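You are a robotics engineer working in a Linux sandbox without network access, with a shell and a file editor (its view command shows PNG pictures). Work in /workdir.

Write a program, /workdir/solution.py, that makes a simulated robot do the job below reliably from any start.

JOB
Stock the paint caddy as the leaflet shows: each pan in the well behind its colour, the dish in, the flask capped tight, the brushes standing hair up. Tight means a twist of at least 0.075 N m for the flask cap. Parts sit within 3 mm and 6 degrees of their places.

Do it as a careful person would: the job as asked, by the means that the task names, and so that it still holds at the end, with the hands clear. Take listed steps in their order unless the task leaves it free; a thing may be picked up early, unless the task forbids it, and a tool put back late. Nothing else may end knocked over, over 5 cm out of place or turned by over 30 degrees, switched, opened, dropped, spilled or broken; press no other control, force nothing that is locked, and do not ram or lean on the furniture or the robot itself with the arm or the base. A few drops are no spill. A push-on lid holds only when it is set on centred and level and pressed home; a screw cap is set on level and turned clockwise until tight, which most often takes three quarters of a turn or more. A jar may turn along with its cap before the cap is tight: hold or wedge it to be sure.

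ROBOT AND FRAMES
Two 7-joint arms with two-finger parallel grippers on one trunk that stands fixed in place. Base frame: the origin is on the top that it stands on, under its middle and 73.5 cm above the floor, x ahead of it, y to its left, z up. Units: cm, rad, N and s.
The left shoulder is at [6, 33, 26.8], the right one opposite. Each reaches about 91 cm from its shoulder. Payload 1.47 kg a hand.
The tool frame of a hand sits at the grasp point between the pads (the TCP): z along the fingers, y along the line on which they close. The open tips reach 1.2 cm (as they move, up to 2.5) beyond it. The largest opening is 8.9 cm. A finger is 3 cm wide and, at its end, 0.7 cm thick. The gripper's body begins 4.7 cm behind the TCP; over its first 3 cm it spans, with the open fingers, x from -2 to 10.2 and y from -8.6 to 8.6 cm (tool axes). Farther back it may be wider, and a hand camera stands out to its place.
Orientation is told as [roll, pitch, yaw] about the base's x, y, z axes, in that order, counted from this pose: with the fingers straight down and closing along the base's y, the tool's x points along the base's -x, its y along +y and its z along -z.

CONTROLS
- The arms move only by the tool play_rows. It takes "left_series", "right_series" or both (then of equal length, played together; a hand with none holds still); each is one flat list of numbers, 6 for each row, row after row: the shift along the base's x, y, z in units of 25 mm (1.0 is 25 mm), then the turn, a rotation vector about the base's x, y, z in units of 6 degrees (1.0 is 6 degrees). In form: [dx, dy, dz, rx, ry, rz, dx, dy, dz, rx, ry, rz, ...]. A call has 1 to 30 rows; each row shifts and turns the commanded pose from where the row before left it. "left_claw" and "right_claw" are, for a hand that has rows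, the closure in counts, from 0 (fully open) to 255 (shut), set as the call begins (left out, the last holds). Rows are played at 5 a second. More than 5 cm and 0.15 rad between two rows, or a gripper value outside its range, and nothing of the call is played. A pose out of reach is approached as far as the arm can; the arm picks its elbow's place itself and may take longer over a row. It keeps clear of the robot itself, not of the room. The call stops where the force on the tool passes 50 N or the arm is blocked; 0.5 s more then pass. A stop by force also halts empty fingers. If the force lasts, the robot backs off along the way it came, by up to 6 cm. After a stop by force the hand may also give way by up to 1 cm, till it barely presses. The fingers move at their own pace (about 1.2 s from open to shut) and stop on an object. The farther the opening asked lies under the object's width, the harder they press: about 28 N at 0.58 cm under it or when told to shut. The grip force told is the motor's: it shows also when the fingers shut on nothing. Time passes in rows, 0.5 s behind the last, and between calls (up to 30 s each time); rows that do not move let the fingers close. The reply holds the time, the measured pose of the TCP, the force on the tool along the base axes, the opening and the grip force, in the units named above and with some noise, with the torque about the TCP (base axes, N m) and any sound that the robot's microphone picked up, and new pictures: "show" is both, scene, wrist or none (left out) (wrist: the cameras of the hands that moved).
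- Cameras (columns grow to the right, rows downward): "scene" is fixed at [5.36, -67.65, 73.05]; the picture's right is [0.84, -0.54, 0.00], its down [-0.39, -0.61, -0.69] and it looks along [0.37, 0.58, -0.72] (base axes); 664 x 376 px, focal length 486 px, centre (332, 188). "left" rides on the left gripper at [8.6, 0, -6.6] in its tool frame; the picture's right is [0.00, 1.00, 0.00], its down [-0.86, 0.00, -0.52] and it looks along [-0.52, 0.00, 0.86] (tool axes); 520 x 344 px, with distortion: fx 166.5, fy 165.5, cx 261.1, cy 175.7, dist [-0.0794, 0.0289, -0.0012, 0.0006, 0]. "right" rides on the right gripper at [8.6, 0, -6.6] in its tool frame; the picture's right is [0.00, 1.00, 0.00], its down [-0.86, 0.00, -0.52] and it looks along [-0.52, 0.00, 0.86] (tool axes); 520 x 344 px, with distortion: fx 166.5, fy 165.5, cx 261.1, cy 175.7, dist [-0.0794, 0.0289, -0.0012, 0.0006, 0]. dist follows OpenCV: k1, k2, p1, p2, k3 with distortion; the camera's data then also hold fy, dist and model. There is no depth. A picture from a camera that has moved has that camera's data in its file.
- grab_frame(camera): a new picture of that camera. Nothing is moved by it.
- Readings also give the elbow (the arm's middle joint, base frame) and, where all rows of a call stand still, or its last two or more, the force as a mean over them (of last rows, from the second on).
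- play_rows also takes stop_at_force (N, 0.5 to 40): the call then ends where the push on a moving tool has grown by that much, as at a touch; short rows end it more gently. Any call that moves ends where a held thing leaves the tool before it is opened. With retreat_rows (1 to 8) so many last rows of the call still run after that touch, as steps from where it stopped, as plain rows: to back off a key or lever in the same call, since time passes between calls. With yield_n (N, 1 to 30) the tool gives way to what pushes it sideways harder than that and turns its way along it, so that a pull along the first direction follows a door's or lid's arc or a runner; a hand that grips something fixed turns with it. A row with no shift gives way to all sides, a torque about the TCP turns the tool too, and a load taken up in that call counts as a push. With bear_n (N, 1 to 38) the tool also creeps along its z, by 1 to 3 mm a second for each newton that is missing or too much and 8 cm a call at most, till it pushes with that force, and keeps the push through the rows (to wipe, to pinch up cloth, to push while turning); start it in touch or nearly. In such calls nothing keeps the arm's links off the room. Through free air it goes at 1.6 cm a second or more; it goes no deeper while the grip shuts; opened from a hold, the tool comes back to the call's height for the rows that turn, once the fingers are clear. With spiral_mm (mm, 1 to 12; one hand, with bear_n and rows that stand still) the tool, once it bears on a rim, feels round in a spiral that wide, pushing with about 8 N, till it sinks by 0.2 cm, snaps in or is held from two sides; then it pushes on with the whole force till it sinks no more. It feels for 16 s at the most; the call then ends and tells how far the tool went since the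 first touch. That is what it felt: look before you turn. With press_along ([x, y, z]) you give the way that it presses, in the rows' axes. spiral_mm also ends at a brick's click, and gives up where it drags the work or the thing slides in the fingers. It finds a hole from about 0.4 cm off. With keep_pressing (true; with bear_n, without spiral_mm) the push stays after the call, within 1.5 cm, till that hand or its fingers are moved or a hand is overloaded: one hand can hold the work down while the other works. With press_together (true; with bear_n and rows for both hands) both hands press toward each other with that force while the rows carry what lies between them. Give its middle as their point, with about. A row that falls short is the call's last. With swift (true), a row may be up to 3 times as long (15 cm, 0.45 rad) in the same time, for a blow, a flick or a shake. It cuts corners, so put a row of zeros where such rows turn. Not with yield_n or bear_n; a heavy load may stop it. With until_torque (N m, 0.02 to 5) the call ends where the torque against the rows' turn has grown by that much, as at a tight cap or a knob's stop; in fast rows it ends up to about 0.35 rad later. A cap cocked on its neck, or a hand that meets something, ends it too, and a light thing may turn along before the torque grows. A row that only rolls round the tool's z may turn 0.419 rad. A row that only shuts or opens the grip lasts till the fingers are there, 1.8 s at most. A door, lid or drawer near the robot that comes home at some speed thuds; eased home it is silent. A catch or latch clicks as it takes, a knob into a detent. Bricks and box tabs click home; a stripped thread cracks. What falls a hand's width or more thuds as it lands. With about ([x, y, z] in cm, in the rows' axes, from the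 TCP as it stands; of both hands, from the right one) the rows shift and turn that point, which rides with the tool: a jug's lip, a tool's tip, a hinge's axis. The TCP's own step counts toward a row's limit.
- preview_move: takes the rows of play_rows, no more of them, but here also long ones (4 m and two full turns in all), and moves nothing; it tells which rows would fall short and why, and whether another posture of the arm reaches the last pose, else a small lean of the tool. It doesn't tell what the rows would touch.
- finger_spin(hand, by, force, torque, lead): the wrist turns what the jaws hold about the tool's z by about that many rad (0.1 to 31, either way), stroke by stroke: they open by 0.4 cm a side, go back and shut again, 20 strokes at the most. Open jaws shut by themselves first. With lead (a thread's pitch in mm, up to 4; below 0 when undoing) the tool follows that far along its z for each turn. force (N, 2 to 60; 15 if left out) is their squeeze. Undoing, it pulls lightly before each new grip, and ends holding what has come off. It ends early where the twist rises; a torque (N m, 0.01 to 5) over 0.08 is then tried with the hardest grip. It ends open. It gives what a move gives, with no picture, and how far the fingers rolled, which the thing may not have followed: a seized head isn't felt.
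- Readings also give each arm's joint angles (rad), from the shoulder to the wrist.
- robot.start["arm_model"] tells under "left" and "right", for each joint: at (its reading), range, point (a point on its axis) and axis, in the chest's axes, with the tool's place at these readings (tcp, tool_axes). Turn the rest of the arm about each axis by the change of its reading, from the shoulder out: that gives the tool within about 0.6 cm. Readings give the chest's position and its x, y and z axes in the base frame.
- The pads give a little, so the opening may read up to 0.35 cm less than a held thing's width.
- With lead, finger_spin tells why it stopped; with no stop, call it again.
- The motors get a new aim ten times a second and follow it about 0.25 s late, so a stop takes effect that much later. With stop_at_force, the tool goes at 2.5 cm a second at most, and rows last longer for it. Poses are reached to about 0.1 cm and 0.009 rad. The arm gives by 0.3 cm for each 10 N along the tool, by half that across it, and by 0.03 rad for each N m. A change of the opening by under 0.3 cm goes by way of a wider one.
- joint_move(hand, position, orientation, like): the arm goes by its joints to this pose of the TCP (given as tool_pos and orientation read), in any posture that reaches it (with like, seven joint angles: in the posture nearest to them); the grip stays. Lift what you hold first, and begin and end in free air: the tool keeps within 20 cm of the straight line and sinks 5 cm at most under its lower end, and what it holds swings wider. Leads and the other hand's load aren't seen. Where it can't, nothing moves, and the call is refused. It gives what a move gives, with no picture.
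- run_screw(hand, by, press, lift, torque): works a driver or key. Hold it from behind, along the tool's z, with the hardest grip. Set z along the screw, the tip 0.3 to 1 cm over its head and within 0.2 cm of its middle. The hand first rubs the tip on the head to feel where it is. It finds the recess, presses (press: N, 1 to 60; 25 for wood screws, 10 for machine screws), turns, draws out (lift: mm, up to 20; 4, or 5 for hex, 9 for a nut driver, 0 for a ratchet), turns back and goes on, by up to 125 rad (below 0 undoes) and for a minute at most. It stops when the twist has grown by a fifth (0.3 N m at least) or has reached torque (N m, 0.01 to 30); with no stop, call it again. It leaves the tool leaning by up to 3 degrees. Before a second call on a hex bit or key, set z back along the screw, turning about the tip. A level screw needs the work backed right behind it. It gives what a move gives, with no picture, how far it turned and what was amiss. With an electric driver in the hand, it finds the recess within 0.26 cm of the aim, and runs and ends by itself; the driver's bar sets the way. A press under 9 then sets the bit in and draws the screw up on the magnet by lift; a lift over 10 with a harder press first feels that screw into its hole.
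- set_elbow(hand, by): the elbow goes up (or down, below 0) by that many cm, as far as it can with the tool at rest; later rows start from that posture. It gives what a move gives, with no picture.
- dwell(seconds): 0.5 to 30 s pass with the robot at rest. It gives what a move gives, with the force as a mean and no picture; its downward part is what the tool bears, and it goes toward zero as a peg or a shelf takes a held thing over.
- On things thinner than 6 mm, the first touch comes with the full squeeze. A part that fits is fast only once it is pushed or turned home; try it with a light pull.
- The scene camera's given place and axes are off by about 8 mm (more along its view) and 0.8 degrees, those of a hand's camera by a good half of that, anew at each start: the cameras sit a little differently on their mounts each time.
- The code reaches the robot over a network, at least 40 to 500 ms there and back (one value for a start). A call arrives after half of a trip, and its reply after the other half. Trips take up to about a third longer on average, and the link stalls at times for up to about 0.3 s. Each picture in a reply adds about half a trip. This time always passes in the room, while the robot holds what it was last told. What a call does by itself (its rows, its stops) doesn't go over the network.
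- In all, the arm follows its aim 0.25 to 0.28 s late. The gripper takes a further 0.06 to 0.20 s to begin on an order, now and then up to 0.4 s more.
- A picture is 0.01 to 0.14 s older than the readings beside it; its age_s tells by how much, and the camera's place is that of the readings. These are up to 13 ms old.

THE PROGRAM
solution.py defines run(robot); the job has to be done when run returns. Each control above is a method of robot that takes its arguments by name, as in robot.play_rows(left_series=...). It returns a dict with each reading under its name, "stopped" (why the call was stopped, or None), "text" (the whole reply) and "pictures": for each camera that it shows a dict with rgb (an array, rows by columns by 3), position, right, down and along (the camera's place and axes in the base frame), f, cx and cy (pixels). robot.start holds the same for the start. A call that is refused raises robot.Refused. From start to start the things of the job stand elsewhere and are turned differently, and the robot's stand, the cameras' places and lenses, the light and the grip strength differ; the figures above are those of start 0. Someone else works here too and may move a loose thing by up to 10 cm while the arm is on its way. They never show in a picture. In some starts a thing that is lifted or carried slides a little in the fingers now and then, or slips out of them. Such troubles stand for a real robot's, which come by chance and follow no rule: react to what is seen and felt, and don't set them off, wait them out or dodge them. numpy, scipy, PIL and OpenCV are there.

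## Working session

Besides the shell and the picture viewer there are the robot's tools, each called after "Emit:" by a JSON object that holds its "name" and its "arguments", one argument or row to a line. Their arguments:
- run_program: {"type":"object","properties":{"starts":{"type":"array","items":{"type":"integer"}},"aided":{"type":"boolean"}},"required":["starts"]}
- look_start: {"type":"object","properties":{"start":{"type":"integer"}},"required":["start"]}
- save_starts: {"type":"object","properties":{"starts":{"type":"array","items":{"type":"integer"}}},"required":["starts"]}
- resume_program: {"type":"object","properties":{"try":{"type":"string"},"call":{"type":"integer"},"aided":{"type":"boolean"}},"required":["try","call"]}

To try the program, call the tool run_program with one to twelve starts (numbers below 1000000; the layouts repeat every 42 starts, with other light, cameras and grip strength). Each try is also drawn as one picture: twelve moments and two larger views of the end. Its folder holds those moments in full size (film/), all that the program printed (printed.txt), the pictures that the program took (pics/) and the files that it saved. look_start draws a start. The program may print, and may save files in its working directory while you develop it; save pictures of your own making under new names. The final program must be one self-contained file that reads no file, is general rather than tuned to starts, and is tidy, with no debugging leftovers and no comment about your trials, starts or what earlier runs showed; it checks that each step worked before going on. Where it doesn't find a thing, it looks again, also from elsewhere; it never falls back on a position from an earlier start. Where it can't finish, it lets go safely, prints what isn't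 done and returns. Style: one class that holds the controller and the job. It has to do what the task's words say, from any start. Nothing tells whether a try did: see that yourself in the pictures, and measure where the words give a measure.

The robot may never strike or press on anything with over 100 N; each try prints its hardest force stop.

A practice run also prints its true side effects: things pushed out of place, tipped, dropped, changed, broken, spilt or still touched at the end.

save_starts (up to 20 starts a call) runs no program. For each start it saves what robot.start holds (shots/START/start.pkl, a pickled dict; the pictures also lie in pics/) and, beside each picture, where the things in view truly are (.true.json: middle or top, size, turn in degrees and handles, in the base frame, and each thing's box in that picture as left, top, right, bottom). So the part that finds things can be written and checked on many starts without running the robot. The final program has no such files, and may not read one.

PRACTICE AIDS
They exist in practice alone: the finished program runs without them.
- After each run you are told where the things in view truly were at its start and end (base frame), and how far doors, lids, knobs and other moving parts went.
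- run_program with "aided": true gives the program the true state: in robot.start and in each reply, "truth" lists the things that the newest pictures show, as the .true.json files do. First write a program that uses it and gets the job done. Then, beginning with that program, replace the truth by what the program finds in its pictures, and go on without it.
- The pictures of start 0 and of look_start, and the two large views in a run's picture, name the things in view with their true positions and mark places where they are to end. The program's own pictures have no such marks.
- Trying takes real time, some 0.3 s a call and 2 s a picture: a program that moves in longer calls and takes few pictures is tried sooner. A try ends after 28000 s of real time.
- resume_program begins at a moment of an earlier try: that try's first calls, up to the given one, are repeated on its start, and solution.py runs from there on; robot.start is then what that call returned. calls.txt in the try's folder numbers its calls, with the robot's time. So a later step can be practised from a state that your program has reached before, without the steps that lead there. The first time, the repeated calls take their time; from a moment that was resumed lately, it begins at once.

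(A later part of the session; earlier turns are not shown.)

View /workdir/tmp/a.png

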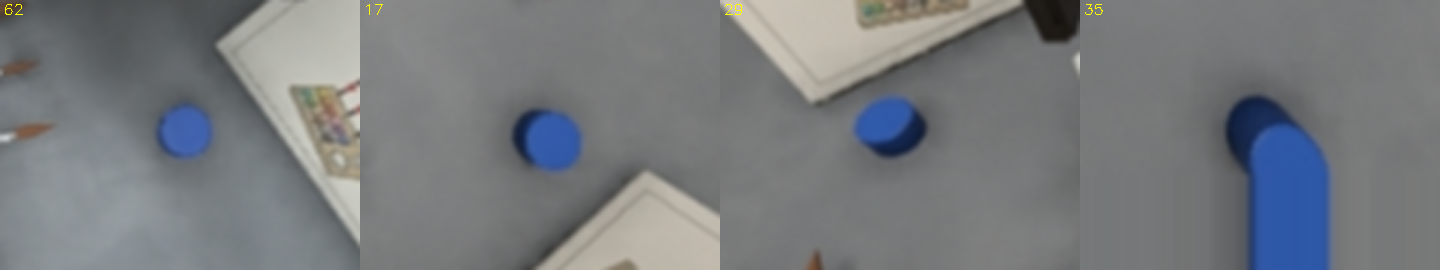

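```bash
cd /workdir; ls; ls src tmp; cat build.sh; wc -l src/*; cat src/00_head.py src/10_geom.py src/12_robot.py src/15_model.py
```

```text
build.sh
pics
runs
shots
solution.py
src
start0
tmp
src:
00_head.py
10_geom.py
12_robot.py
15_model.py
20_vision.py
25_caddy.py
30_search.py
35_grasp.py
40_ctrl.py
50_see.py
60_plan.py
70_handle.py
99_run.py

tmp:
M0.pkl
a.png
b.png
ba.py
base.py
d1.py
d2.py
d3.py
dbg.py
f1.py
f2.py
f3.py
fing.py
k1.py
lib0.py
m.png
m_left.npy
m_right.npy
main.py
mont.py
mont2.py
off.py
p1.py
p2.py
p2a.txt
p2b.txt
q1.py
q10.py
q11.py
q12.py
q13.py
q14.py
q15.py
q16.py
q17.py
q18.py
q19.py
q2.py
q20.py
q21.py
q22.py
q3.py
q4.py
q5.py
q6.py
q7.py
q8.py
q9.py
r.py
r2.py
rec.py
s3.py
sol_core.py
sol_core_v2.py
src_v1
src_v2
st2.py
stats.py
t1.py
t2.py
tri.py
v.py
view.py
x_cap.py
x_prev.py
#!/bin/bash
# build.sh [tail files...]  -> solution.py
cd /workdir
cat src/[0-8]*.py > tmp/sol_core.py
if [ $# -eq 0 ]; then cat tmp/sol_core.py src/99_run.py > solution.py; else cat tmp/sol_core.py "$@" > solution.py; fi
python3 -c "import ast;ast.parse(open('solution.py').read())"
   14 src/00_head.py
  182 src/10_geom.py
   75 src/12_robot.py
   73 src/15_model.py
  143 src/20_vision.py
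  102 src/25_caddy.py
  142 src/30_search.py
   45 src/35_grasp.py
  166 src/40_ctrl.py
  117 src/50_see.py
   85 src/60_plan.py
  137 src/70_handle.py
    4 src/99_run.py
 1285 total
"""Stock the paint caddy in the leaflet's order: pans, dish, flask, cap, brushes.

Everything is found with the hand cameras, which are first calibrated on the caddy's colour marks.
Lengths are in cm, angles in rad, forces in N. A pose is a 4 x 4 matrix in the base frame. A stance
(x, y, z, pitch, yaw) is a pose of the tool in which the jaws close level.
"""
import functools
import itertools
from types import SimpleNamespace

import cv2
import numpy as np
from scipy.optimize import least_squares, linear_sum_assignment
from scipy.spatial.transform import Rotation

# ---------------------------------------------------------------- geometry

UP, FINGERS_DOWN = np.array([0.0, 0.0, 1.0]), np.diag([-1.0, 1.0, -1.0])


def turn(yaw=0.0, pitch=0.0, roll=0.0):
    """Rotation matrix: roll about x, then pitch about y, then yaw about z."""
    (cz, cy, cx), (sz, sy, sx) = np.cos([yaw, pitch, roll]), np.sin([yaw, pitch, roll])
    return np.array([[cz * cy, cz * sy * sx - sz * cx, cz * sy * cx + sz * sx],
                     [sz * cy, sz * sy * sx + cz * cx, sz * sy * cx - cz * sx],
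                     [-sy, cy * sx, cy * cx]])


def spun(spin):
    return cv2.Rodrigues(np.asarray(spin, float))[0]


def spin_of(axes):
    return Rotation.from_matrix(axes).as_rotvec()


def frame(origin=(0, 0, 0), axes=np.eye(3)):
    result = np.eye(4)
    result[:3, :3], result[:3, 3] = axes, origin
    return result


def inverse(pose):
    return frame(-pose[:3, 3] @ pose[:3, :3], pose[:3, :3].T)


def apply(pose, points):
    return np.asarray(points, float) @ pose[:3, :3].T + pose[:3, 3]


def nudged(pose, pivot, shift=(0, 0, 0), spin=(0, 0, 0)):
    """A pose shifted, and turned about a point of its own, along the outer axes."""
    point = apply(pose, pivot)
    return frame(point + shift, spun(spin)) @ frame(-point) @ pose


def slid(pose, values):
    """A pose shifted by values[:2] on the table and turned by values[2] about the upright."""
    return nudged(pose, (0, 0, 0), (*values[:2], 0), values[2] * UP)


def wrap(angle, period=2 * np.pi):
    return (angle + period / 2) % period - period / 2


def heading(vector):
    return np.arctan2(vector[1], vector[0])


def length(vector):
    return np.linalg.norm(vector, axis=-1)


def unit(vector):
    return vector / (length(vector)[..., None] + 1e-9)


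def lean_of(pose):
    return np.arccos(np.clip(pose[2, 2], -1, 1))


def tool_frame(stance):
    return frame(stance[:3], turn(stance[4], stance[3]) @ FINGERS_DOWN)


def stance_of(pose):
    yaw = heading(pose[:3, 1]) - np.pi / 2
    fingers = pose[:3, 2] @ turn(yaw)
    return np.r_[pose[:3, 3], np.arctan2(-fingers[0], -fingers[2]), yaw]


def raised(stance, by):
    return stance + (0, 0, by, 0, 0)


def backed(stance, by):
    """A stance drawn back along its fingers."""
    return stance - np.r_[by * tool_frame(stance)[:3, 2], 0, 0]


def subdivide(stances, step, swing):
    """Stances along a way, at most step apart in place and swing in angle; the first is left out."""
    way = []
    for start, end in zip(stances, stances[1:]):
        change = np.r_[(end - start)[:3], wrap((end - start)[3:])]
        count = int(np.ceil(max(length(change[:3]) / step, length(change[3:]) / swing, 0.5)))
        way += [start + change * (i + 1) / count for i in range(count)]
    return way


def outline(half_x, half_y, corner=0.0):
    """Anticlockwise outline of a rectangle with rounded corners."""
    steps = np.arange(7.5, 90, 15) if corner else [45.0]
    points = []
    for quarter, signs in enumerate([(1, 1), (-1, 1), (-1, -1), (1, -1)]):
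        for angle in np.radians(90 * quarter + np.array(steps)):
            bulge = corner * 1.005 * np.array([np.cos(angle), np.sin(angle)])
            points.append(np.array([half_x - corner, half_y - corner]) * signs + bulge)
    return np.array(points)


def circle(radius):
    return outline(radius, radius, radius)


def block(ring, low, high):
    return [(ring, low, "sharp"), (ring, high, "sharp")]


def solid(*pieces, marks=(), spacing=0.3):
    """Edge model of a body made of convex pieces, each a rising list of levels (outline, z, rim).

    A "sharp" rim shows whenever one of its faces does, a "soft" one only as a silhouette, None never.
    Marks are further outlines (outline, z) on a top face. The model holds points along the edges with
    the normals of the two faces that meet there, and each piece's planes and corners.
    """
    rows, hulls, corners = [], [], []

    def add(start, end, face_a, face_b, soft):
        count, along = max(1, round(length(end - start) / spacing)), unit(end - start)
        for share in (np.arange(count) + 0.5) / count:
            rows.append(np.concatenate([start + share * (end - start), along, face_a, face_b, (soft, len(hulls))]))

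    for levels in pieces:
        rings = np.array([np.c_[ring, np.full(len(ring), z)] for ring, z, _ in levels])
        sides = unit(np.cross(np.roll(rings, -1, 1)[:-1] - rings[:-1], rings[1:] - rings[:-1]))
        faces = [-UP + 0 * sides[0], *sides, UP + 0 * sides[0]]
        for level, i in np.ndindex(rings.shape[:2]):
            if level:
                add(rings[level - 1, i], rings[level, i], faces[level][i - 1], faces[level][i], rings.shape[1] > 4)
            if levels[level][2]:
                add(rings[level, i - 1], rings[level, i], faces[level][i - 1], faces[level + 1][i - 1],
                    levels[level][2] == "soft")
        offsets = np.r_[(sides * rings[:-1]).sum(2).ravel(), levels[-1][1], -levels[0][1]]
        hulls.append((np.vstack([*sides, UP, -UP]), offsets))
        corners.append(rings.reshape(-1, 3))
    for ring, z in marks:
        for i in range(len(ring)):
            add(np.r_[ring[i - 1], z], np.r_[ring[i], z], UP, UP, False)
    rows = np.array(rows)
    return SimpleNamespace(points=rows[:, :3], along=rows[:, 3:6], face_a=rows[:, 6:9], face_b=rows[:, 9:12],
                           soft=rows[:, 12] > 0, piece=rows[:, 13], hulls=hulls, piece_corners=corners,
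                           corners=np.vstack(corners), top=pieces[0][-1][:2])


def distance(shape, pose, other_pose):
    """The farthest that any corner of a shape goes between two poses."""
    return length(apply(pose, shape.corners) - apply(other_pose, shape.corners)).max()


def placed_hulls(shape, pose):
    """The planes of a shape's pieces in the base frame."""
    return [(normals @ pose[:3, :3].T, offsets + normals @ pose[:3, :3].T @ pose[:3, 3])
            for normals, offsets in shape.hulls]


def hidden_by(hull, points, eye):
    """Which of the points a convex hull hides from the eye."""
    normals, offsets = hull
    room, rate = offsets - 0.02 - points @ normals.T, (eye - points) @ normals.T
    reach = room / np.where(np.abs(rate) < 1e-9, 1e-9, rate)
    return np.where(rate < 0, reach, 0).max(1) < np.where(rate >= 0, reach, 1).min(1)


def gap_between(shape, pose, other, other_pose):
    """The distance between two shapes or somewhat less, up to 3 cm; below zero if they overlap."""
    gap, between = 3.0, inverse(pose) @ other_pose
    for outer, inner, change in ((shape, other, between), (other, shape, inverse(between))):
        points = apply(change, np.vstack([inner.corners, inner.points]))
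        for (normals, offsets), corners in zip(outer.hulls, outer.piece_corners):
            near = points[((points > corners.min(0) - gap) & (points < corners.max(0) + gap)).all(1)]
            if len(near):
                gap = min(gap, (near @ normals.T - offsets).max(1).min())
            if gap < 0:
                return gap
    return gap


# ---------------------------------------------------------------- the robot

HANDS = ("right", "left")
CAMERA_ON_TOOL = frame((8.63, 0, -6.6), turn(0, -0.5425) @ turn(np.pi / 2))
FULL_OPENING, OPENING_PER_COUNT = 8.89, 0.0349
COLUMN = solid([(circle(6.5), 0, "sharp"), (circle(6.0), 32, "sharp")], spacing=2.0)
POLE = solid(block(outline(9, 8), 0, 14), spacing=1.0)
TRANSIT_HEIGHTS = {"right": 11.0, "left": 19.0}

# Stances about an arm's own base: radius, bearing, z, pitch and yaw counted from the bearing.
PARKS = {"right": (32, -0.95, 28, 0, 2.0), "left": (30, 0.0, 27, 0, 1.6)}
SURVEYS = {"right": [(29, bearing, 16, 0.45, 0.8) for bearing in (-1.05, -0.45, 0.15, 0.75)]
           + [(42, bearing, 16, 0.4, 1.5) for bearing in (1.0, 0.55, 0.05, -0.45)],
           "left": [(44, -1.0, 19, 0.45, 1.0), (42, -0.5, 19, 0.4, 1.5), (33, -0.4, 19, 0.45, 0.8), (42, 0, 19, 0.4, 1.5)]}
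# Stances about a point: how far outward and across from it, z, pitch and yaw.
ROUND_VIEWS = [(3, -6, 14, 0, 4.8), (0, 0, 13, 0, 3.3), (1, 6, 12, 0.4, 1.7), (5, 0, 12, 0.45, 0.7)]


def tip_reach(opening):
    """How far the finger tips stand beyond the TCP; they swing forward as they close."""
    return np.sqrt(5.5 ** 2 - (opening / 2 - 0.9) ** 2) - 3.0


@functools.lru_cache(maxsize=None)
def hand_shape(opening):
    """The hand in the tool's frame; its last two pieces lie behind its camera."""
    def piece(*levels):
        return [(outline(np.ptp(xs) / 2, np.ptp(ys) / 2) + (np.mean(xs), np.mean(ys)), z, "sharp") for xs, ys, z in levels]

    tip, gap, wide, pieces = tip_reach(opening), opening / 2, (-1.55, 1.55), []
    for side in (-1, 1):
        end, finger, heel, knuckle = side * np.array([(gap, gap + 0.75), (gap, gap + 1.2), (gap, gap + 1.6),
                                                      (min(gap, 1.5), gap + 4.6)])
        pieces += [piece((wide, end, tip - 1.0), (wide, end, tip)),
                   piece((wide, finger, tip - 4.0), (wide, finger, tip - 1.0)),
                   piece((wide, knuckle, tip - 7.5), (wide, heel, tip - 4.0))]
    return solid(*pieces, piece(((-2.1, 2.1), (-5.8, 5.8), -7.5), ((-2.1, 2.1), (-5.3, 5.3), -4.4)),
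                 piece(((2.0, 11.0), (-2.4, 2.4), -9.5), ((7.0, 10.3), (-2.4, 2.4), -5.6)),
                 piece(((-5.0, 5.0), (-5.0, 5.0), -30.0), ((-3.0, 3.0), (-5.5, 5.5), -7.5)), spacing=0.8)


def grasp_stance(point, pitch, yaw, width, lead):
    """The stance with its lowest finger corner level with the point and the tips' middle lead beyond it."""
    reach = tip_reach(width)
    offset = (reach * np.sin(pitch) - lead, 0, reach * np.cos(pitch) + 1.5 * abs(np.sin(pitch)))
    return np.r_[point + turn(yaw) @ offset, pitch, yaw]


def arm_chain(arm, angles):
    """The tool's pose at these joint angles, and how each joint moves and turns it."""
    pose, points, axes = arm.chest, [], []
    for point, axis, change in zip(arm.points, arm.axes, angles - arm.angles):
        points.append(apply(pose, point))
        axes.append(pose[:3, :3] @ axis)
        pose = pose @ frame(point, spun(axis * change)) @ frame(-point)
    pose = pose @ arm.tool
    return pose, np.hstack([np.cross(axes, pose[:3, 3] - points), axes]).T


def upright_posture(arm, stance):
    """Joint angles that reach a stance with the elbow straight up, and the least play that they leave a joint."""
    bearing, target = heading(stance[:2] - arm.base), tool_frame(stance)
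    angles = np.array([arm.side * bearing, -0.1, 0, 2.3, 0, 1.0, arm.side * wrap(np.pi + bearing - stance[4])])
    for _ in range(30):
        pose, effect = arm_chain(arm, angles)
        miss = np.r_[(target - pose)[:3, 3] / 25, spin_of(target[:3, :3] @ pose[:3, :3].T)]
        if length(miss) < 0.004:
            angles[6] = wrap(angles[6])
            return angles, min(*angles - arm.limits[:, 0], *arm.limits[:, 1] - angles, angles[3] - 0.7, angles[5] - 0.15)
        effect[:3], effect[:, 2] = effect[:3] / 25, 0
        step = effect.T @ np.linalg.solve(effect @ effect.T + 1e-3 * np.eye(6), miss)
        angles += step * min(1, 0.3 / abs(step).max())
    return angles, -1.0


# ---------------------------------------------------------------- the things

# Colours as they look beside the table's grey; the paints are in the leaflet's order.
TABLE_RGB = np.array([118.0, 121.0, 130.0])
WOOD_RGB, WHITE_RGB, CAP_RGB, HAIR_RGB = (200, 165, 118), (200, 201, 205), (55, 95, 190), (108, 72, 52)
PAINTS = {"blue": (52, 80, 184), "purple": (102, 52, 142), "pink": (225, 131, 177), "red": (190, 46, 48),
          "orange": (219, 116, 50), "yellow": (216, 190, 46), "black": (46, 46, 49), "grey": (128, 132, 139),
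          "brown": (101, 64, 47), "beige": (207, 179, 135), "green": (53, 130, 55), "teal": (47, 148, 151)}
HANDLES = {"black": (50, 50, 53), "blue": (54, 70, 142), "red": (146, 48, 50)}

# The caddy in its own frame: x along the rows toward the dish, y toward the brush holes.
CADDY_TOP = 2.8
WELLS = {colour: (2.8 - 2.8 * (i % 6), 1.6 if i < 6 else -4.0) for i, colour in enumerate(PAINTS)}
DISH_PLACE, FLASK_PLACE = (9.1, -3.5), (9.1, 4.1)
HOLES = {"black": (1.5, 5.7), "blue": (-4.5, 5.7), "red": (-10.5, 5.7)}
BRUSH_RADII = {"black": 0.55, "blue": 0.45, "red": 0.35}
MARKS = ([("label", colour, (x, y - 2.45, CADDY_TOP)) for colour, (x, y) in WELLS.items()]
         + [("dot", colour, (x + 1.6, y, CADDY_TOP)) for colour, (x, y) in HOLES.items()]
         + [("hole", colour, (x, y, CADDY_TOP)) for colour, (x, y) in HOLES.items()])
MARK_PLACES = np.array([place for _, _, place in MARKS])
REST_HEIGHT = 1.35
THREAD_LENGTH, THREAD_PITCH_MM, CAP_TORQUE = 0.83, 2.8, 0.12

CADDY = solid(block(outline(13.5, 7.5), 0, CADDY_TOP),
              marks=[(circle(2.85) + DISH_PLACE, CADDY_TOP), (outline(1.75, 1.75) + FLASK_PLACE, CADDY_TOP)])
LEAFLET = solid([(outline(20, 21.5) + (20, 0), 0, "sharp"), (outline(12, 21.5) + (28, 0), 27.5, "sharp")], spacing=1.0)
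PAN = solid([(outline(0.91, 1.51), 0.87, None), (outline(0.91, 1.51), 1.43, "sharp")], block(outline(0.98, 1.57), 0, 0.87))
DISH = solid([(circle(2.75), 0, None), (circle(2.84), 1.68, "sharp")], marks=[(circle(2.5), 1.68)])
FLASK = solid(block(outline(1.69, 1.69, 0.39), 0, 4.68), [(circle(1.11), 4.68, None), (circle(1.11), 6.17, "sharp")],
              marks=[(circle(0.86), 6.17)])
CAP = solid(block(circle(1.4), 0, 1.4))


def brush_shape(radius):
    """A brush standing on its end: handle, ferrule and hair."""
    def levels(*rows):
        return [(circle(share * radius), z, rim) for share, z, rim in rows]

    return solid(levels((0.7, 0, "soft"), (1, 0.4 * radius, "soft"), (1, 8, None), (0.88, 11.35, "sharp")),
                 levels((0.86, 11.35, None), (0.68, 13.75, "sharp")),
                 levels((0.62, 13.75, None), (0.76, 14.35, None), (0.52, 15.1, None), (0.08, 16, None)))


def list_things():
    """The things of the job in the leaflet's order.

    Each has its seat in the caddy's frame, how far it sinks from the rim into that seat, its widths
    in the jaws along its y and x, the number of turns in which it looks the same (12 if round), and
    patches of points with the colour that they show. It is held at one of its anchors.
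    """
    def thing(name, shape, seat, sink, widths, turns, *patches):
        middle = UP * shape.corners[:, 2].max() / 2
        anchors = [UP * 6.5, UP * 5.5, UP * 8] if "brush" in name else [middle]
        return SimpleNamespace(name=name, kind=name.split()[-1], shape=shape, seat=frame(seat), sink=sink,
                               widths=widths, turns=turns, patches=patches, middle=middle, anchors=anchors,
                               pose=None, last_place=None, done=False)

    def patch(half_x, half_y, z):
        return [(x * half_x, y * half_y, z) for x in (-1, 0, 1) for y in (-1, -0.5, 0, 0.5, 1)]

    pans = [thing(colour + " pan", PAN, (*well, 2.2), 0.6, (3.2, 2.0), 2, (patch(0.5, 1.0, 1.43), PAINTS[colour]))
            for colour, well in WELLS.items()]
    brushes = [thing(colour + " brush", brush_shape(radius), (*HOLES[colour], 0.6), 2.2, (2 * radius,), 12,
                     ([UP * z for z in range(3, 11)], HANDLES[colour]), ([UP * z for z in (14.2, 14.4, 14.6)], HAIR_RGB))
               for colour, radius in BRUSH_RADII.items()]
    return [*pans,
            thing("dish", DISH, (*DISH_PLACE, 2.2), 0.6, (5.55,), 12, (patch(1.2, 1.2, 0.8), WHITE_RGB)),
            thing("flask", FLASK, (*FLASK_PLACE, 1.2), 1.6, (3.4, 3.4), 4,
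                  ([(*corner, 4.68) for corner in outline(1.2, 1.2)], WHITE_RGB)),
            thing("cap", CAP, (*FLASK_PLACE, 6.3), 0.0, (2.85,), 12, (patch(0.6, 0.6, 1.4), CAP_RGB)),
            *brushes]
```

```bash
cd /workdir; cat src/20_vision.py src/25_caddy.py src/30_search.py
```

```text
# ---------------------------------------------------------------- pictures

def project(view, points):
    """Pixel places of points; those behind the camera or far beside it land outside the picture."""
    local = (points - view.pose[:3, 3]) @ view.pose[:3, :3]
    depth = np.maximum(local[..., 2], 1e-3)
    x, y = np.clip(local[..., 0] / depth, -4, 4), np.clip(local[..., 1] / depth, -4, 4)
    k1, k2, p1, p2, k3 = view.dist
    square = x * x + y * y
    gain = 1 + square * (k1 + square * (k2 + square * k3))
    bent = np.stack([x * gain + 2 * p1 * x * y + p2 * (square + 2 * x * x),
                     y * gain + 2 * p2 * x * y + p1 * (square + 2 * y * y)], -1)
    return bent * view.focal + view.centre


def sample(image, pixels):
    """Interpolated values of an image at an array of pixel places; zero outside."""
    flat = np.clip(pixels.reshape(-1, 2), -9, 9999).astype(np.float32)
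    padded = np.pad(flat, ((0, 1024 - len(flat) % 1024), (0, 0))).reshape(-1, 1024, 2)
    values = cv2.remap(image, padded, None, cv2.INTER_LINEAR)
    return values.reshape(-1, *image.shape[2:])[:len(flat)].reshape(pixels.shape[:-1] + image.shape[2:])


def make_view(picture, mount, opening):
    """A hand camera's picture with its corrected pose, its edge strengths and the hand masked out."""
    axes = Rotation.from_matrix(np.array([picture[key] for key in ("right", "down", "along")]).T).as_matrix()
    view = SimpleNamespace(told=frame(picture["position"], axes), rgb=picture["rgb"].astype(np.float32),
                           focal=np.array([picture["f"], picture.get("fy", picture["f"])]),
                           centre=np.array([picture["cx"], picture["cy"]]),
                           dist=np.array(picture.get("dist", np.zeros(5)), float))
    view.tool = view.told @ inverse(CAMERA_ON_TOOL)
    remount(view, mount)
    fine = cv2.resize(np.log(view.rgb + 25), None, fx=2, fy=2, interpolation=cv2.INTER_CUBIC)
    fine = cv2.GaussianBlur(fine, (0, 0), 0.8)
    across, down = (cv2.Sobel(fine, cv2.CV_32F, dx, 1 - dx, scale=0.25) for dx in (1, 0))
    view.edges = np.dstack([(a * b).mean(2) for a, b in ((across, across), (across, down), (down, down))])
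    view.free = np.zeros(view.rgb.shape[:2], np.float32)
    view.free[3:-3, 3:-3] = 1
    hand = hand_shape(round(opening, 1))
    view.screens = placed_hulls(hand, view.tool)[:-2]
    for piece in hand.piece_corners[:-2]:
        corners = cv2.convexHull(project(view, apply(view.tool, piece)).astype(np.float32))
        cv2.fillConvexPoly(view.free, np.round(corners).astype(np.int32), 0)
    view.table = table_colour(view)
    return view


def remount(view, mount):
    view.pose = view.told @ frame(mount[:3], spun(mount[3:]))


def edge_strength(view, pixels, normals):
    """Size of the colour gradient along the normals, and across them."""
    tensor = sample(view.edges, 2 * pixels + 0.5)
    nx, ny = normals[..., 0], normals[..., 1]
    square = tensor[..., 0] * nx * nx + 2 * tensor[..., 1] * nx * ny + tensor[..., 2] * ny * ny
    return np.sqrt(np.maximum(square, 0)), np.sqrt(np.maximum(tensor[..., 0] + tensor[..., 2] - square, 0))


def in_sight(view, points, screens=()):
    """Which of the points lie in the picture and behind neither the hand nor one of the screens."""
    pixels = project(view, points)
    shown = ((pixels > 3) & (pixels < np.subtract(view.free.shape[::-1], 4))).all(1)
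    for hull in (*view.screens, *screens):
        shown[shown] = ~hidden_by(hull, points[shown], view.pose[:3, 3])
    return shown


def visible_edges(view, shape, pose, screens=()):
    """Edge points of a shape that the view shows, and their normals in the picture."""
    eye = apply(inverse(pose), view.pose[:3, 3])
    front_a, front_b = (((eye - shape.points) * face).sum(1) > 0 for face in (shape.face_a, shape.face_b))
    index = np.flatnonzero(np.where(shape.soft, front_a ^ front_b, front_a | front_b))
    for number, hull in enumerate(shape.hulls):
        index = index[(shape.piece[index] == number) | ~hidden_by(hull, shape.points[index], eye)]
    index = index[in_sight(view, apply(pose, shape.points[index]), screens)]
    start, end = (project(view, apply(pose, shape.points[index] + by * shape.along[index])) for by in (0, 0.02))
    return shape.points[index], unit(end - start)[:, ::-1] * (1, -1)


def edge_match(view, pixels, normals):
    """Near 1 where the picture has a clean edge across the normal, near 0 where it has none."""
    along, across = edge_strength(view, pixels, normals)
    return (along - across) / (along + across + 0.035)


def shape_score(views, shape, pose, screens=()):
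    """How well a shape's edges lie on edges of the pictures."""
    matches = [np.zeros(4)]
    for view in views:
        points, normals = visible_edges(view, shape, pose, screens)
        matches.append(edge_match(view, project(view, apply(pose, points)), normals))
    return float(np.concatenate(matches).mean())


def scan_shape(views, shape, poses, shifts, screens=(), toll=0.0):
    """The best of all the poses, each tried at all the shifts; each cm away from the first pose costs the toll."""
    best = (-np.inf, poses[0])
    for pose in poses:
        total, count = np.zeros(len(shifts)), 8
        for view in views:
            points, normals = visible_edges(view, shape, pose, screens)
            total += edge_match(view, project(view, apply(pose, points) + shifts[:, None]), normals).sum(1)
            count += len(points)
        scores = total / count - toll * (length(shifts) + distance(shape, pose, poses[0]))
        if scores.max() > best[0]:
            best = (scores.max(), frame(shifts[scores.argmax()]) @ pose)
    return best[1]


def fit_shape(views, shape, pose_of, spreads, screens=()):
    """Slide a shape's edges onto those of the pictures.

    pose_of turns values into a pose; they start at zero and are believed to within their spreads.
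    Returns the values that fit best.
    """
    spreads = np.array(spreads, float)
    values = np.zeros(len(spreads))
    for reach in (2.0, 1.5, 1.0, 1.0):
        pose, offsets = pose_of(values), np.arange(-reach, reach + 0.01, 0.25)
        others = [pose_of(values + 1e-3 * change) for change in np.eye(len(values))]
        slopes, gaps, weights = [np.zeros((0, len(values)))], [np.zeros(0)], [np.zeros(0)]
        for view in views:
            points, normals = visible_edges(view, shape, pose, screens)
            pixels, rows = project(view, apply(pose, points)), np.arange(len(points))
            profile, _ = edge_strength(view, pixels[:, None] + offsets[:, None] * normals[:, None], normals[:, None])
            crest = (profile[:, 1:-1] >= profile[:, :-2]) & (profile[:, 1:-1] > profile[:, 2:])
            peak = (crest * profile[:, 1:-1] * np.exp(-(offsets[1:-1] / reach) ** 2)).argmax(1)
            before, top, after = (profile[rows, peak + i] for i in range(3))
            shift = np.clip(0.5 * (before - after) / np.minimum(before - 2 * top + after, -1e-9), -1, 1)
            gaps.append(offsets[peak + 1] + 0.25 * shift)
            weights.append(crest[rows, peak] * top ** 2 / (top ** 2 + 0.05 ** 2))
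            slopes.append(np.stack([((project(view, apply(other, points)) - pixels) * normals).sum(1) / 1e-3
                                    for other in others], 1))
        slope, gap, weight, step = np.vstack(slopes), np.concatenate(gaps), np.concatenate(weights), 0 * values
        for _ in range(5):
            trust = weight / (1 + ((gap - slope @ step) / (0.4 * reach)) ** 2)
            step = np.linalg.solve(slope.T * trust @ slope + np.diag(spreads ** -2),
                                   slope.T * trust @ gap - values / spreads ** 2)
        values = values + step
    return values


def plane_patch(view, pose, half_x, half_y, step):
    """The picture laid flat on a patch of a frame's xy plane (rows along y), and where it is valid."""
    x, y = np.meshgrid(*(np.arange(-round(half / step), round(half / step) + 1) * step for half in (half_x, half_y)))
    pixels = project(view, apply(pose, np.dstack([x, y, 0 * x])))
    return sample(view.rgb, pixels), sample(view.free, pixels) > 0.9


def paint_mark(image, x, y, kind, colour):
    """Draw one of the caddy's marks; x and y are the pixels' places counted from its middle."""
    if kind == "label":
        image[(abs(x) < 1.17) & (abs(y) < 0.67)] = (228, 224, 216)
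        image[(abs(x / 0.97) ** 4 + abs(y / 0.47) ** 4) < 1] = PAINTS[colour]
    elif kind == "dot":
        image[np.hypot(x, y) < 0.5] = PAINTS[colour]
    else:
        image[np.hypot(x, y) < BRUSH_RADII[colour] + 0.05] = (65, 42, 20)


def find_marks(view, caddy, reach, screens=()):
    """Numbers and pixel places of the caddy's marks that the view shows within reach of where they should be."""
    step, numbers, pixels = 0.05, [], []
    margin = round(reach / step)
    x, y = np.meshgrid(*[np.arange(-40, 41) * step] * 2)
    for number, (kind, colour, place) in enumerate(MARKS):
        spot, (wide, high) = caddy @ frame(place), (25, 15) if kind == "label" else (16, 16)
        rim = apply(spot, np.c_[outline(wide * step, high * step), np.zeros(4)])
        if not in_sight(view, rim, screens).all():
            continue
        drawing = np.full((81, 81, 3), WOOD_RGB, np.float32)
        paint_mark(drawing, x, y, kind, colour)
        blur = 0.8 * length(spot[:3, 3] - view.pose[:3, 3]) / view.focal[0] / step
        drawing = cv2.GaussianBlur(drawing, (0, 0), blur)[40 - high:41 + high, 40 - wide:41 + wide]
        patch, _ = plane_patch(view, spot, (wide + margin) * step, (high + margin) * step, step)
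        match = cv2.matchTemplate(patch, drawing, cv2.TM_CCOEFF_NORMED)
        row, column = np.unravel_index(match.argmax(), match.shape)
        if match.max() > 0.78 and 0 < min(row, column) and max(row, column) < 2 * margin:
            fine = [0.5 * (a - c) / min(a - 2 * b + c, -1e-9)
                    for a, b, c in (match[row, column - 1:column + 2], match[row - 1:row + 2, column])]
            numbers.append(number)
            pixels.append(project(view, apply(spot, np.r_[(np.add((column, row), fine) - margin) * step, 0])))
    return np.array(numbers, int), np.array(pixels).reshape(-1, 2)


def fit_caddy(views, caddy, reach, mount=None, screens=()):
    """Fit the caddy to its marks, and with it the camera's mount if one is given.

    Returns the caddy's pose, the mount and the number of marks that agree with them.
    """
    found = [find_marks(view, caddy, reach, screens) for view in views]

    def misses(values):
        for view in views if mount is not None else ():
            remount(view, values[3:])
        places = apply(slid(caddy, values), MARK_PLACES)
        return np.vstack([project(view, places[numbers]) - pixels for view, (numbers, pixels) in zip(views, found)])

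    start = np.r_[np.zeros(3), [] if mount is None else mount]
    stiffness = np.array([0.1, 0.1, 8.0, 0.4, 0.4, 0.4, 20, 20, 20])[:len(start)]
    values = least_squares(lambda v: np.r_[misses(v).ravel(), v * stiffness], start, loss="soft_l1", f_scale=0.3).x
    return slid(caddy, values), values[3:], int((length(misses(values)) < 1.0).sum())


def tint(rgb):
    """Hue and saturation of colours as two numbers that do not depend on brightness."""
    level = np.log(np.asarray(rgb, np.float32) + 12)
    return np.stack([level[..., 0] - level[..., 2], level[..., 1] - (level[..., 0] + level[..., 2]) / 2], -1)


def spot_caddy(views):
    """Rough pose of the caddy, from the colours of its top."""
    step, middle = 0.4, frame((30, -15, CADDY_TOP))
    colours, weights = 0, 0
    for view in views:
        patch, valid = plane_patch(view, middle, 30, 50, step)
        colours, weights = colours + (tint(patch) - tint(view.table)) * valid[..., None], weights + valid
    colours, valid = np.float32(colours / np.maximum(weights, 1)[..., None]), weights > 0
    x, y = np.meshgrid(*[np.arange(-44, 45) * step] * 2)
    best = (-np.inf, None)
    for yaw in np.radians(np.arange(0, 360, 4)):
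        u, v = x * np.cos(yaw) + y * np.sin(yaw), y * np.cos(yaw) - x * np.sin(yaw)
        drawing = np.full((89, 89, 3), TABLE_RGB, np.float32)
        drawing[(abs(u) < 13.5) & (abs(v) < 7.5)] = WOOD_RGB
        for kind, colour, place in MARKS:
            paint_mark(drawing, u - place[0], v - place[1], kind, colour)
        model = cv2.GaussianBlur(tint(drawing) - tint(TABLE_RGB), (0, 0), 0.8)
        model -= ((abs(u) < 15.5) & (abs(v) < 9.5) & ((abs(u) > 13.5) | (abs(v) > 7.5)))[..., None] * np.float32([0.2, 0])
        gain = sum(cv2.filter2D(colours[..., i].clip(-1.2, 1.2), -1, model[..., i], borderType=cv2.BORDER_CONSTANT)
                   for i in range(2))
        gain -= 0.3 * cv2.filter2D(np.float32(valid), -1, (model ** 2).sum(2), borderType=cv2.BORDER_CONSTANT)
        row, column = np.unravel_index(gain.argmax(), gain.shape)
        if gain.max() > best[0]:
            best = (gain.max(), frame((column * step, row * step - 65, 0), turn(yaw)))
    return best[1]


def table_colour(view):
    """The table's colour in a view: the commonest greyish one in front of the robot."""
    patch, valid = plane_patch(view, frame((28, -5, 0)), 20, 32, 0.7)
    colours = patch[valid & (length(tint(patch) - tint(TABLE_RGB)) < 0.22)]
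    return np.median(colours, 0) if len(colours) > 50 else TABLE_RGB



# ---------------------------------------------------------------- searching the table

MAP_STEP, DIRECTIONS = 0.15, 12
MAP_X, MAP_Y = np.meshgrid(np.arange(0, 62, MAP_STEP), np.arange(-78, 40, MAP_STEP))


def edge_maps(views, height):
    """For each of the directions, how well the views agree on an edge at each place of a level plane."""
    angles = np.arange(DIRECTIONS)[:, None, None] * np.pi / DIRECTIONS
    total, weights = np.zeros((DIRECTIONS, *MAP_X.shape), np.float32), np.full(MAP_X.shape, 0.15, np.float32)
    for view in views:
        pixels = np.float32(project(view, np.dstack([MAP_X, MAP_Y, height + 0 * MAP_X])))
        shown = sample(view.free, pixels) > 0.9
        per_y, per_x = (slope[shown] for slope in np.gradient(pixels, axis=(0, 1)))
        weight = np.minimum(abs(per_x[:, 0] * per_y[:, 1] - per_x[:, 1] * per_y[:, 0]), 1.5)
        weight *= (view.pose[2, 3] / length(np.c_[MAP_X[shown], MAP_Y[shown], 0 * weight] - view.pose[:3, 3])) ** 2
        tangents = np.float32(np.cos(angles)) * per_x + np.float32(np.sin(angles)) * per_y
        normals = unit(tangents)[..., ::-1] * np.float32([1, -1])
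        total[:, shown] += weight * edge_match(view, pixels[shown], normals)
        weights[shown] += weight
    return total / weights


def outline_peaks(maps, ring, yaws, allowed, count):
    """The places (x, y, yaw) at which an outline lies best on the edge maps."""
    flat, margin = solid(block(ring, 0, 0.1)), int(length(ring).max() / MAP_STEP) + 2
    points, sides = (values[flat.points[:, 2] == 0, :2] for values in (flat.points, flat.along))
    padded, (rows, columns) = np.pad(maps, ((0, 0), (margin, margin), (margin, margin))), MAP_X.shape
    best, best_yaw = np.zeros((2, rows, columns), np.float32)
    for yaw in yaws:
        cells = np.round(points @ turn(yaw)[:2, :2].T / MAP_STEP).astype(int) + margin
        directions = np.round((heading(sides.T) + yaw) * DIRECTIONS / np.pi).astype(int) % DIRECTIONS
        score = sum(padded[k, i:i + rows, j:j + columns] for k, (j, i) in zip(directions, cells)) / len(points)
        best_yaw[score > best], best = yaw, np.maximum(best, score * allowed)
    peaks = np.argwhere((best == cv2.dilate(best, np.ones((13, 13)))) & (best > 0.12))
    peaks = sorted(map(tuple, peaks), key=lambda cell: -best[cell])[:count]
    return [(MAP_X[cell], MAP_Y[cell], best_yaw[cell]) for cell in peaks]


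def find_leaflets(views):
    """Poses of the leaflets that lean at the back, found by the step to white along their feet."""
    step, rises, weights = 0.25, 0, 0.5
    for view in views:
        patch, valid = plane_patch(view, frame((53, -10, 0)), 16, 70, step)
        level = np.log(np.maximum(patch.mean(2), view.table.mean()) + 10)
        valid = valid[:, 4:] & valid[:, :-4] & (view.pose[0, 3] < 50)
        rises, weights = rises + (level[:, 4:] - level[:, :-4]).clip(-0.1, 0.35) * valid, weights + valid
    rise, leaflets = np.float32(rises / weights), []
    x, y = np.meshgrid(*[np.arange(-84, 85) * step] * 2)
    yaws = np.radians(np.arange(-24, 25, 1.5))
    lines = [np.float32(np.maximum(1 - abs(x * np.cos(yaw) + y * np.sin(yaw)) / step, 0) * (np.hypot(x, y) < 21))
             for yaw in yaws]
    scores = np.array([cv2.filter2D(rise, -1, line / line.sum(), borderType=cv2.BORDER_CONSTANT) for line in lines])
    scores[:, :, :28] = 0
    while scores.max() > 0.12:
        number, row, column = np.unravel_index(scores.argmax(), scores.shape)
        leaflets.append(frame((37.5 + column * step, row * step - 80, 0), turn(yaws[number])))
        scores[:, max(row - 150, 0):row + 150] = 0
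    return leaflets


def nearest_views(views, point, count=4):
    """The views that show a point from nearest by."""
    shown = [view for view in views if sample(view.free, project(view, point)[None])[0] > 0.9]
    return sorted(shown, key=lambda view: length(view.pose[:3, 3] - point))[:count]


def colour_traits(rgb, table):
    return np.r_[tint(rgb) - tint(table), 0.6 * np.log((np.mean(rgb) + 12) / (np.mean(table) + 12))]


def colour_miss(views, thing, pose, screens=()):
    """How far the colours at a pose are from the thing's own, which glare may have washed out."""
    misses = []
    for points, colour in thing.patches:
        seen, points = [], apply(pose, points)
        for view in views:
            shown = in_sight(view, points, screens)
            if shown.mean() > 0.3:
                seen.append(colour_traits(np.median(sample(view.rgb, project(view, points[shown])), 0), view.table))
        options = [colour_traits(np.add(colour, glare), TABLE_RGB + glare / 2) for glare in (-15, 0, 15, 35)]
        if seen:
            misses.append(length(np.median(seen, 0) - options).min())
    return np.mean(misses) if misses else 9.0


def refine(views, thing, pose, screens=(), rise=1e-3, lean=1e-3):
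    """A thing's pose fitted to the views; rise and lean tell how unsure its height and its tilt are."""
    def pose_of(values):
        return nudged(pose, thing.middle, values[:3], values[3:])

    return pose_of(fit_shape(views, thing.shape, pose_of, (0.5, 0.5, rise, lean, lean, 0.2), screens))


def fit_hold(view, thing, hold, anchor, sideways):
    """Where a thing now sits between the jaws: closing shifts it sideways, carrying lets it sink and pivot.

    One camera cannot tell how far the thing is along its line of sight, so that part of the fit is left out.
    """
    closing, start = view.tool[:3, 1], view.tool @ hold
    ways = np.array([np.cross(closing, UP), -UP, unit(apply(start, anchor) - view.pose[:3, 3])])
    shifts = np.outer(np.arange(-24, 25) / 20, ways[0]) if sideways else np.outer(np.arange(-4, 20) / 20, ways[1])
    pivots = (0, *np.arange(-0.3, 0.31, 0.04)) if thing.kind == "brush" and not sideways else (0,)
    poses = [nudged(start, anchor, spin=pivot * closing) for pivot in pivots]
    start = scan_shape([view], thing.shape, poses, shifts, toll=0.15)

    def pose_of(values):
        return nudged(start, anchor, values[:3] @ ways, values[3] * closing)

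    spreads = (0.3, 1e-3, 0.3, 0.01) if sideways else (0.02, 0.3, 0.3, 0.01)
    return inverse(view.tool) @ pose_of(fit_shape([view], thing.shape, pose_of, spreads) * (1, 1, 0, 1))


def candidates(views, thing, floor, allowed):
    """Poses at which something shaped like the thing lies on a level floor, each with its score and views."""
    brush, found = thing.kind == "brush", []
    ring, height = (outline(5.75, thing.widths[0] / 2), thing.widths[0] / 2) if brush else thing.shape.top
    yaws = np.arange(0, np.pi, 0.04) if brush else np.arange(0, 6.28 / thing.turns, np.pi / DIRECTIONS)
    count = 20 if thing.kind in ("pan", "brush") else 4
    for x, y, yaw in outline_peaks(edge_maps(views, floor + height), ring, yaws, allowed, count):
        near = nearest_views(views, np.array([x, y, floor]))
        pose = frame((x, y, floor), turn(yaw))
        if brush:
            poses = [pose @ frame((0, 0, height), turn(half, np.pi / 2)) @ frame((0, 0, -5.75)) for half in (0, np.pi)]
            pose = min((scan_shape(near, thing.shape, [one], np.arange(-3, 3.1, 0.15)[:, None] * one[:3, 2])
                        for one in poses), key=lambda one: colour_miss(near, thing, one))
        if len(near) > 1 and (not brush or colour_miss(near, thing, pose) < 0.5):
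            pose = refine(near, thing, pose, rise=0.3 if brush else 1e-3)
            found.append((pose, shape_score(near, thing.shape, pose), near))
    return found


def identify(views, things, floor, allowed, caddy):
    """Poses, by name, of those of the things that lie on a level floor; they all have one shape."""
    found = candidates(views, things[0], floor, allowed)
    costs = np.full((len(things), len(found) + len(things)), -0.02)
    for (i, thing), (j, (pose, score, near)) in itertools.product(enumerate(things), enumerate(found)):
        remoteness = max(length(pose[:2, 3] - caddy[:2, 3]) - 40, 0)
        costs[i, j] = 0.7 * colour_miss(near, thing, pose) - score + 0.01 * remoteness + 0.15
    return {things[i].name: found[j][0] for i, j in zip(*linear_sum_assignment(costs)) if j < len(found)}
```

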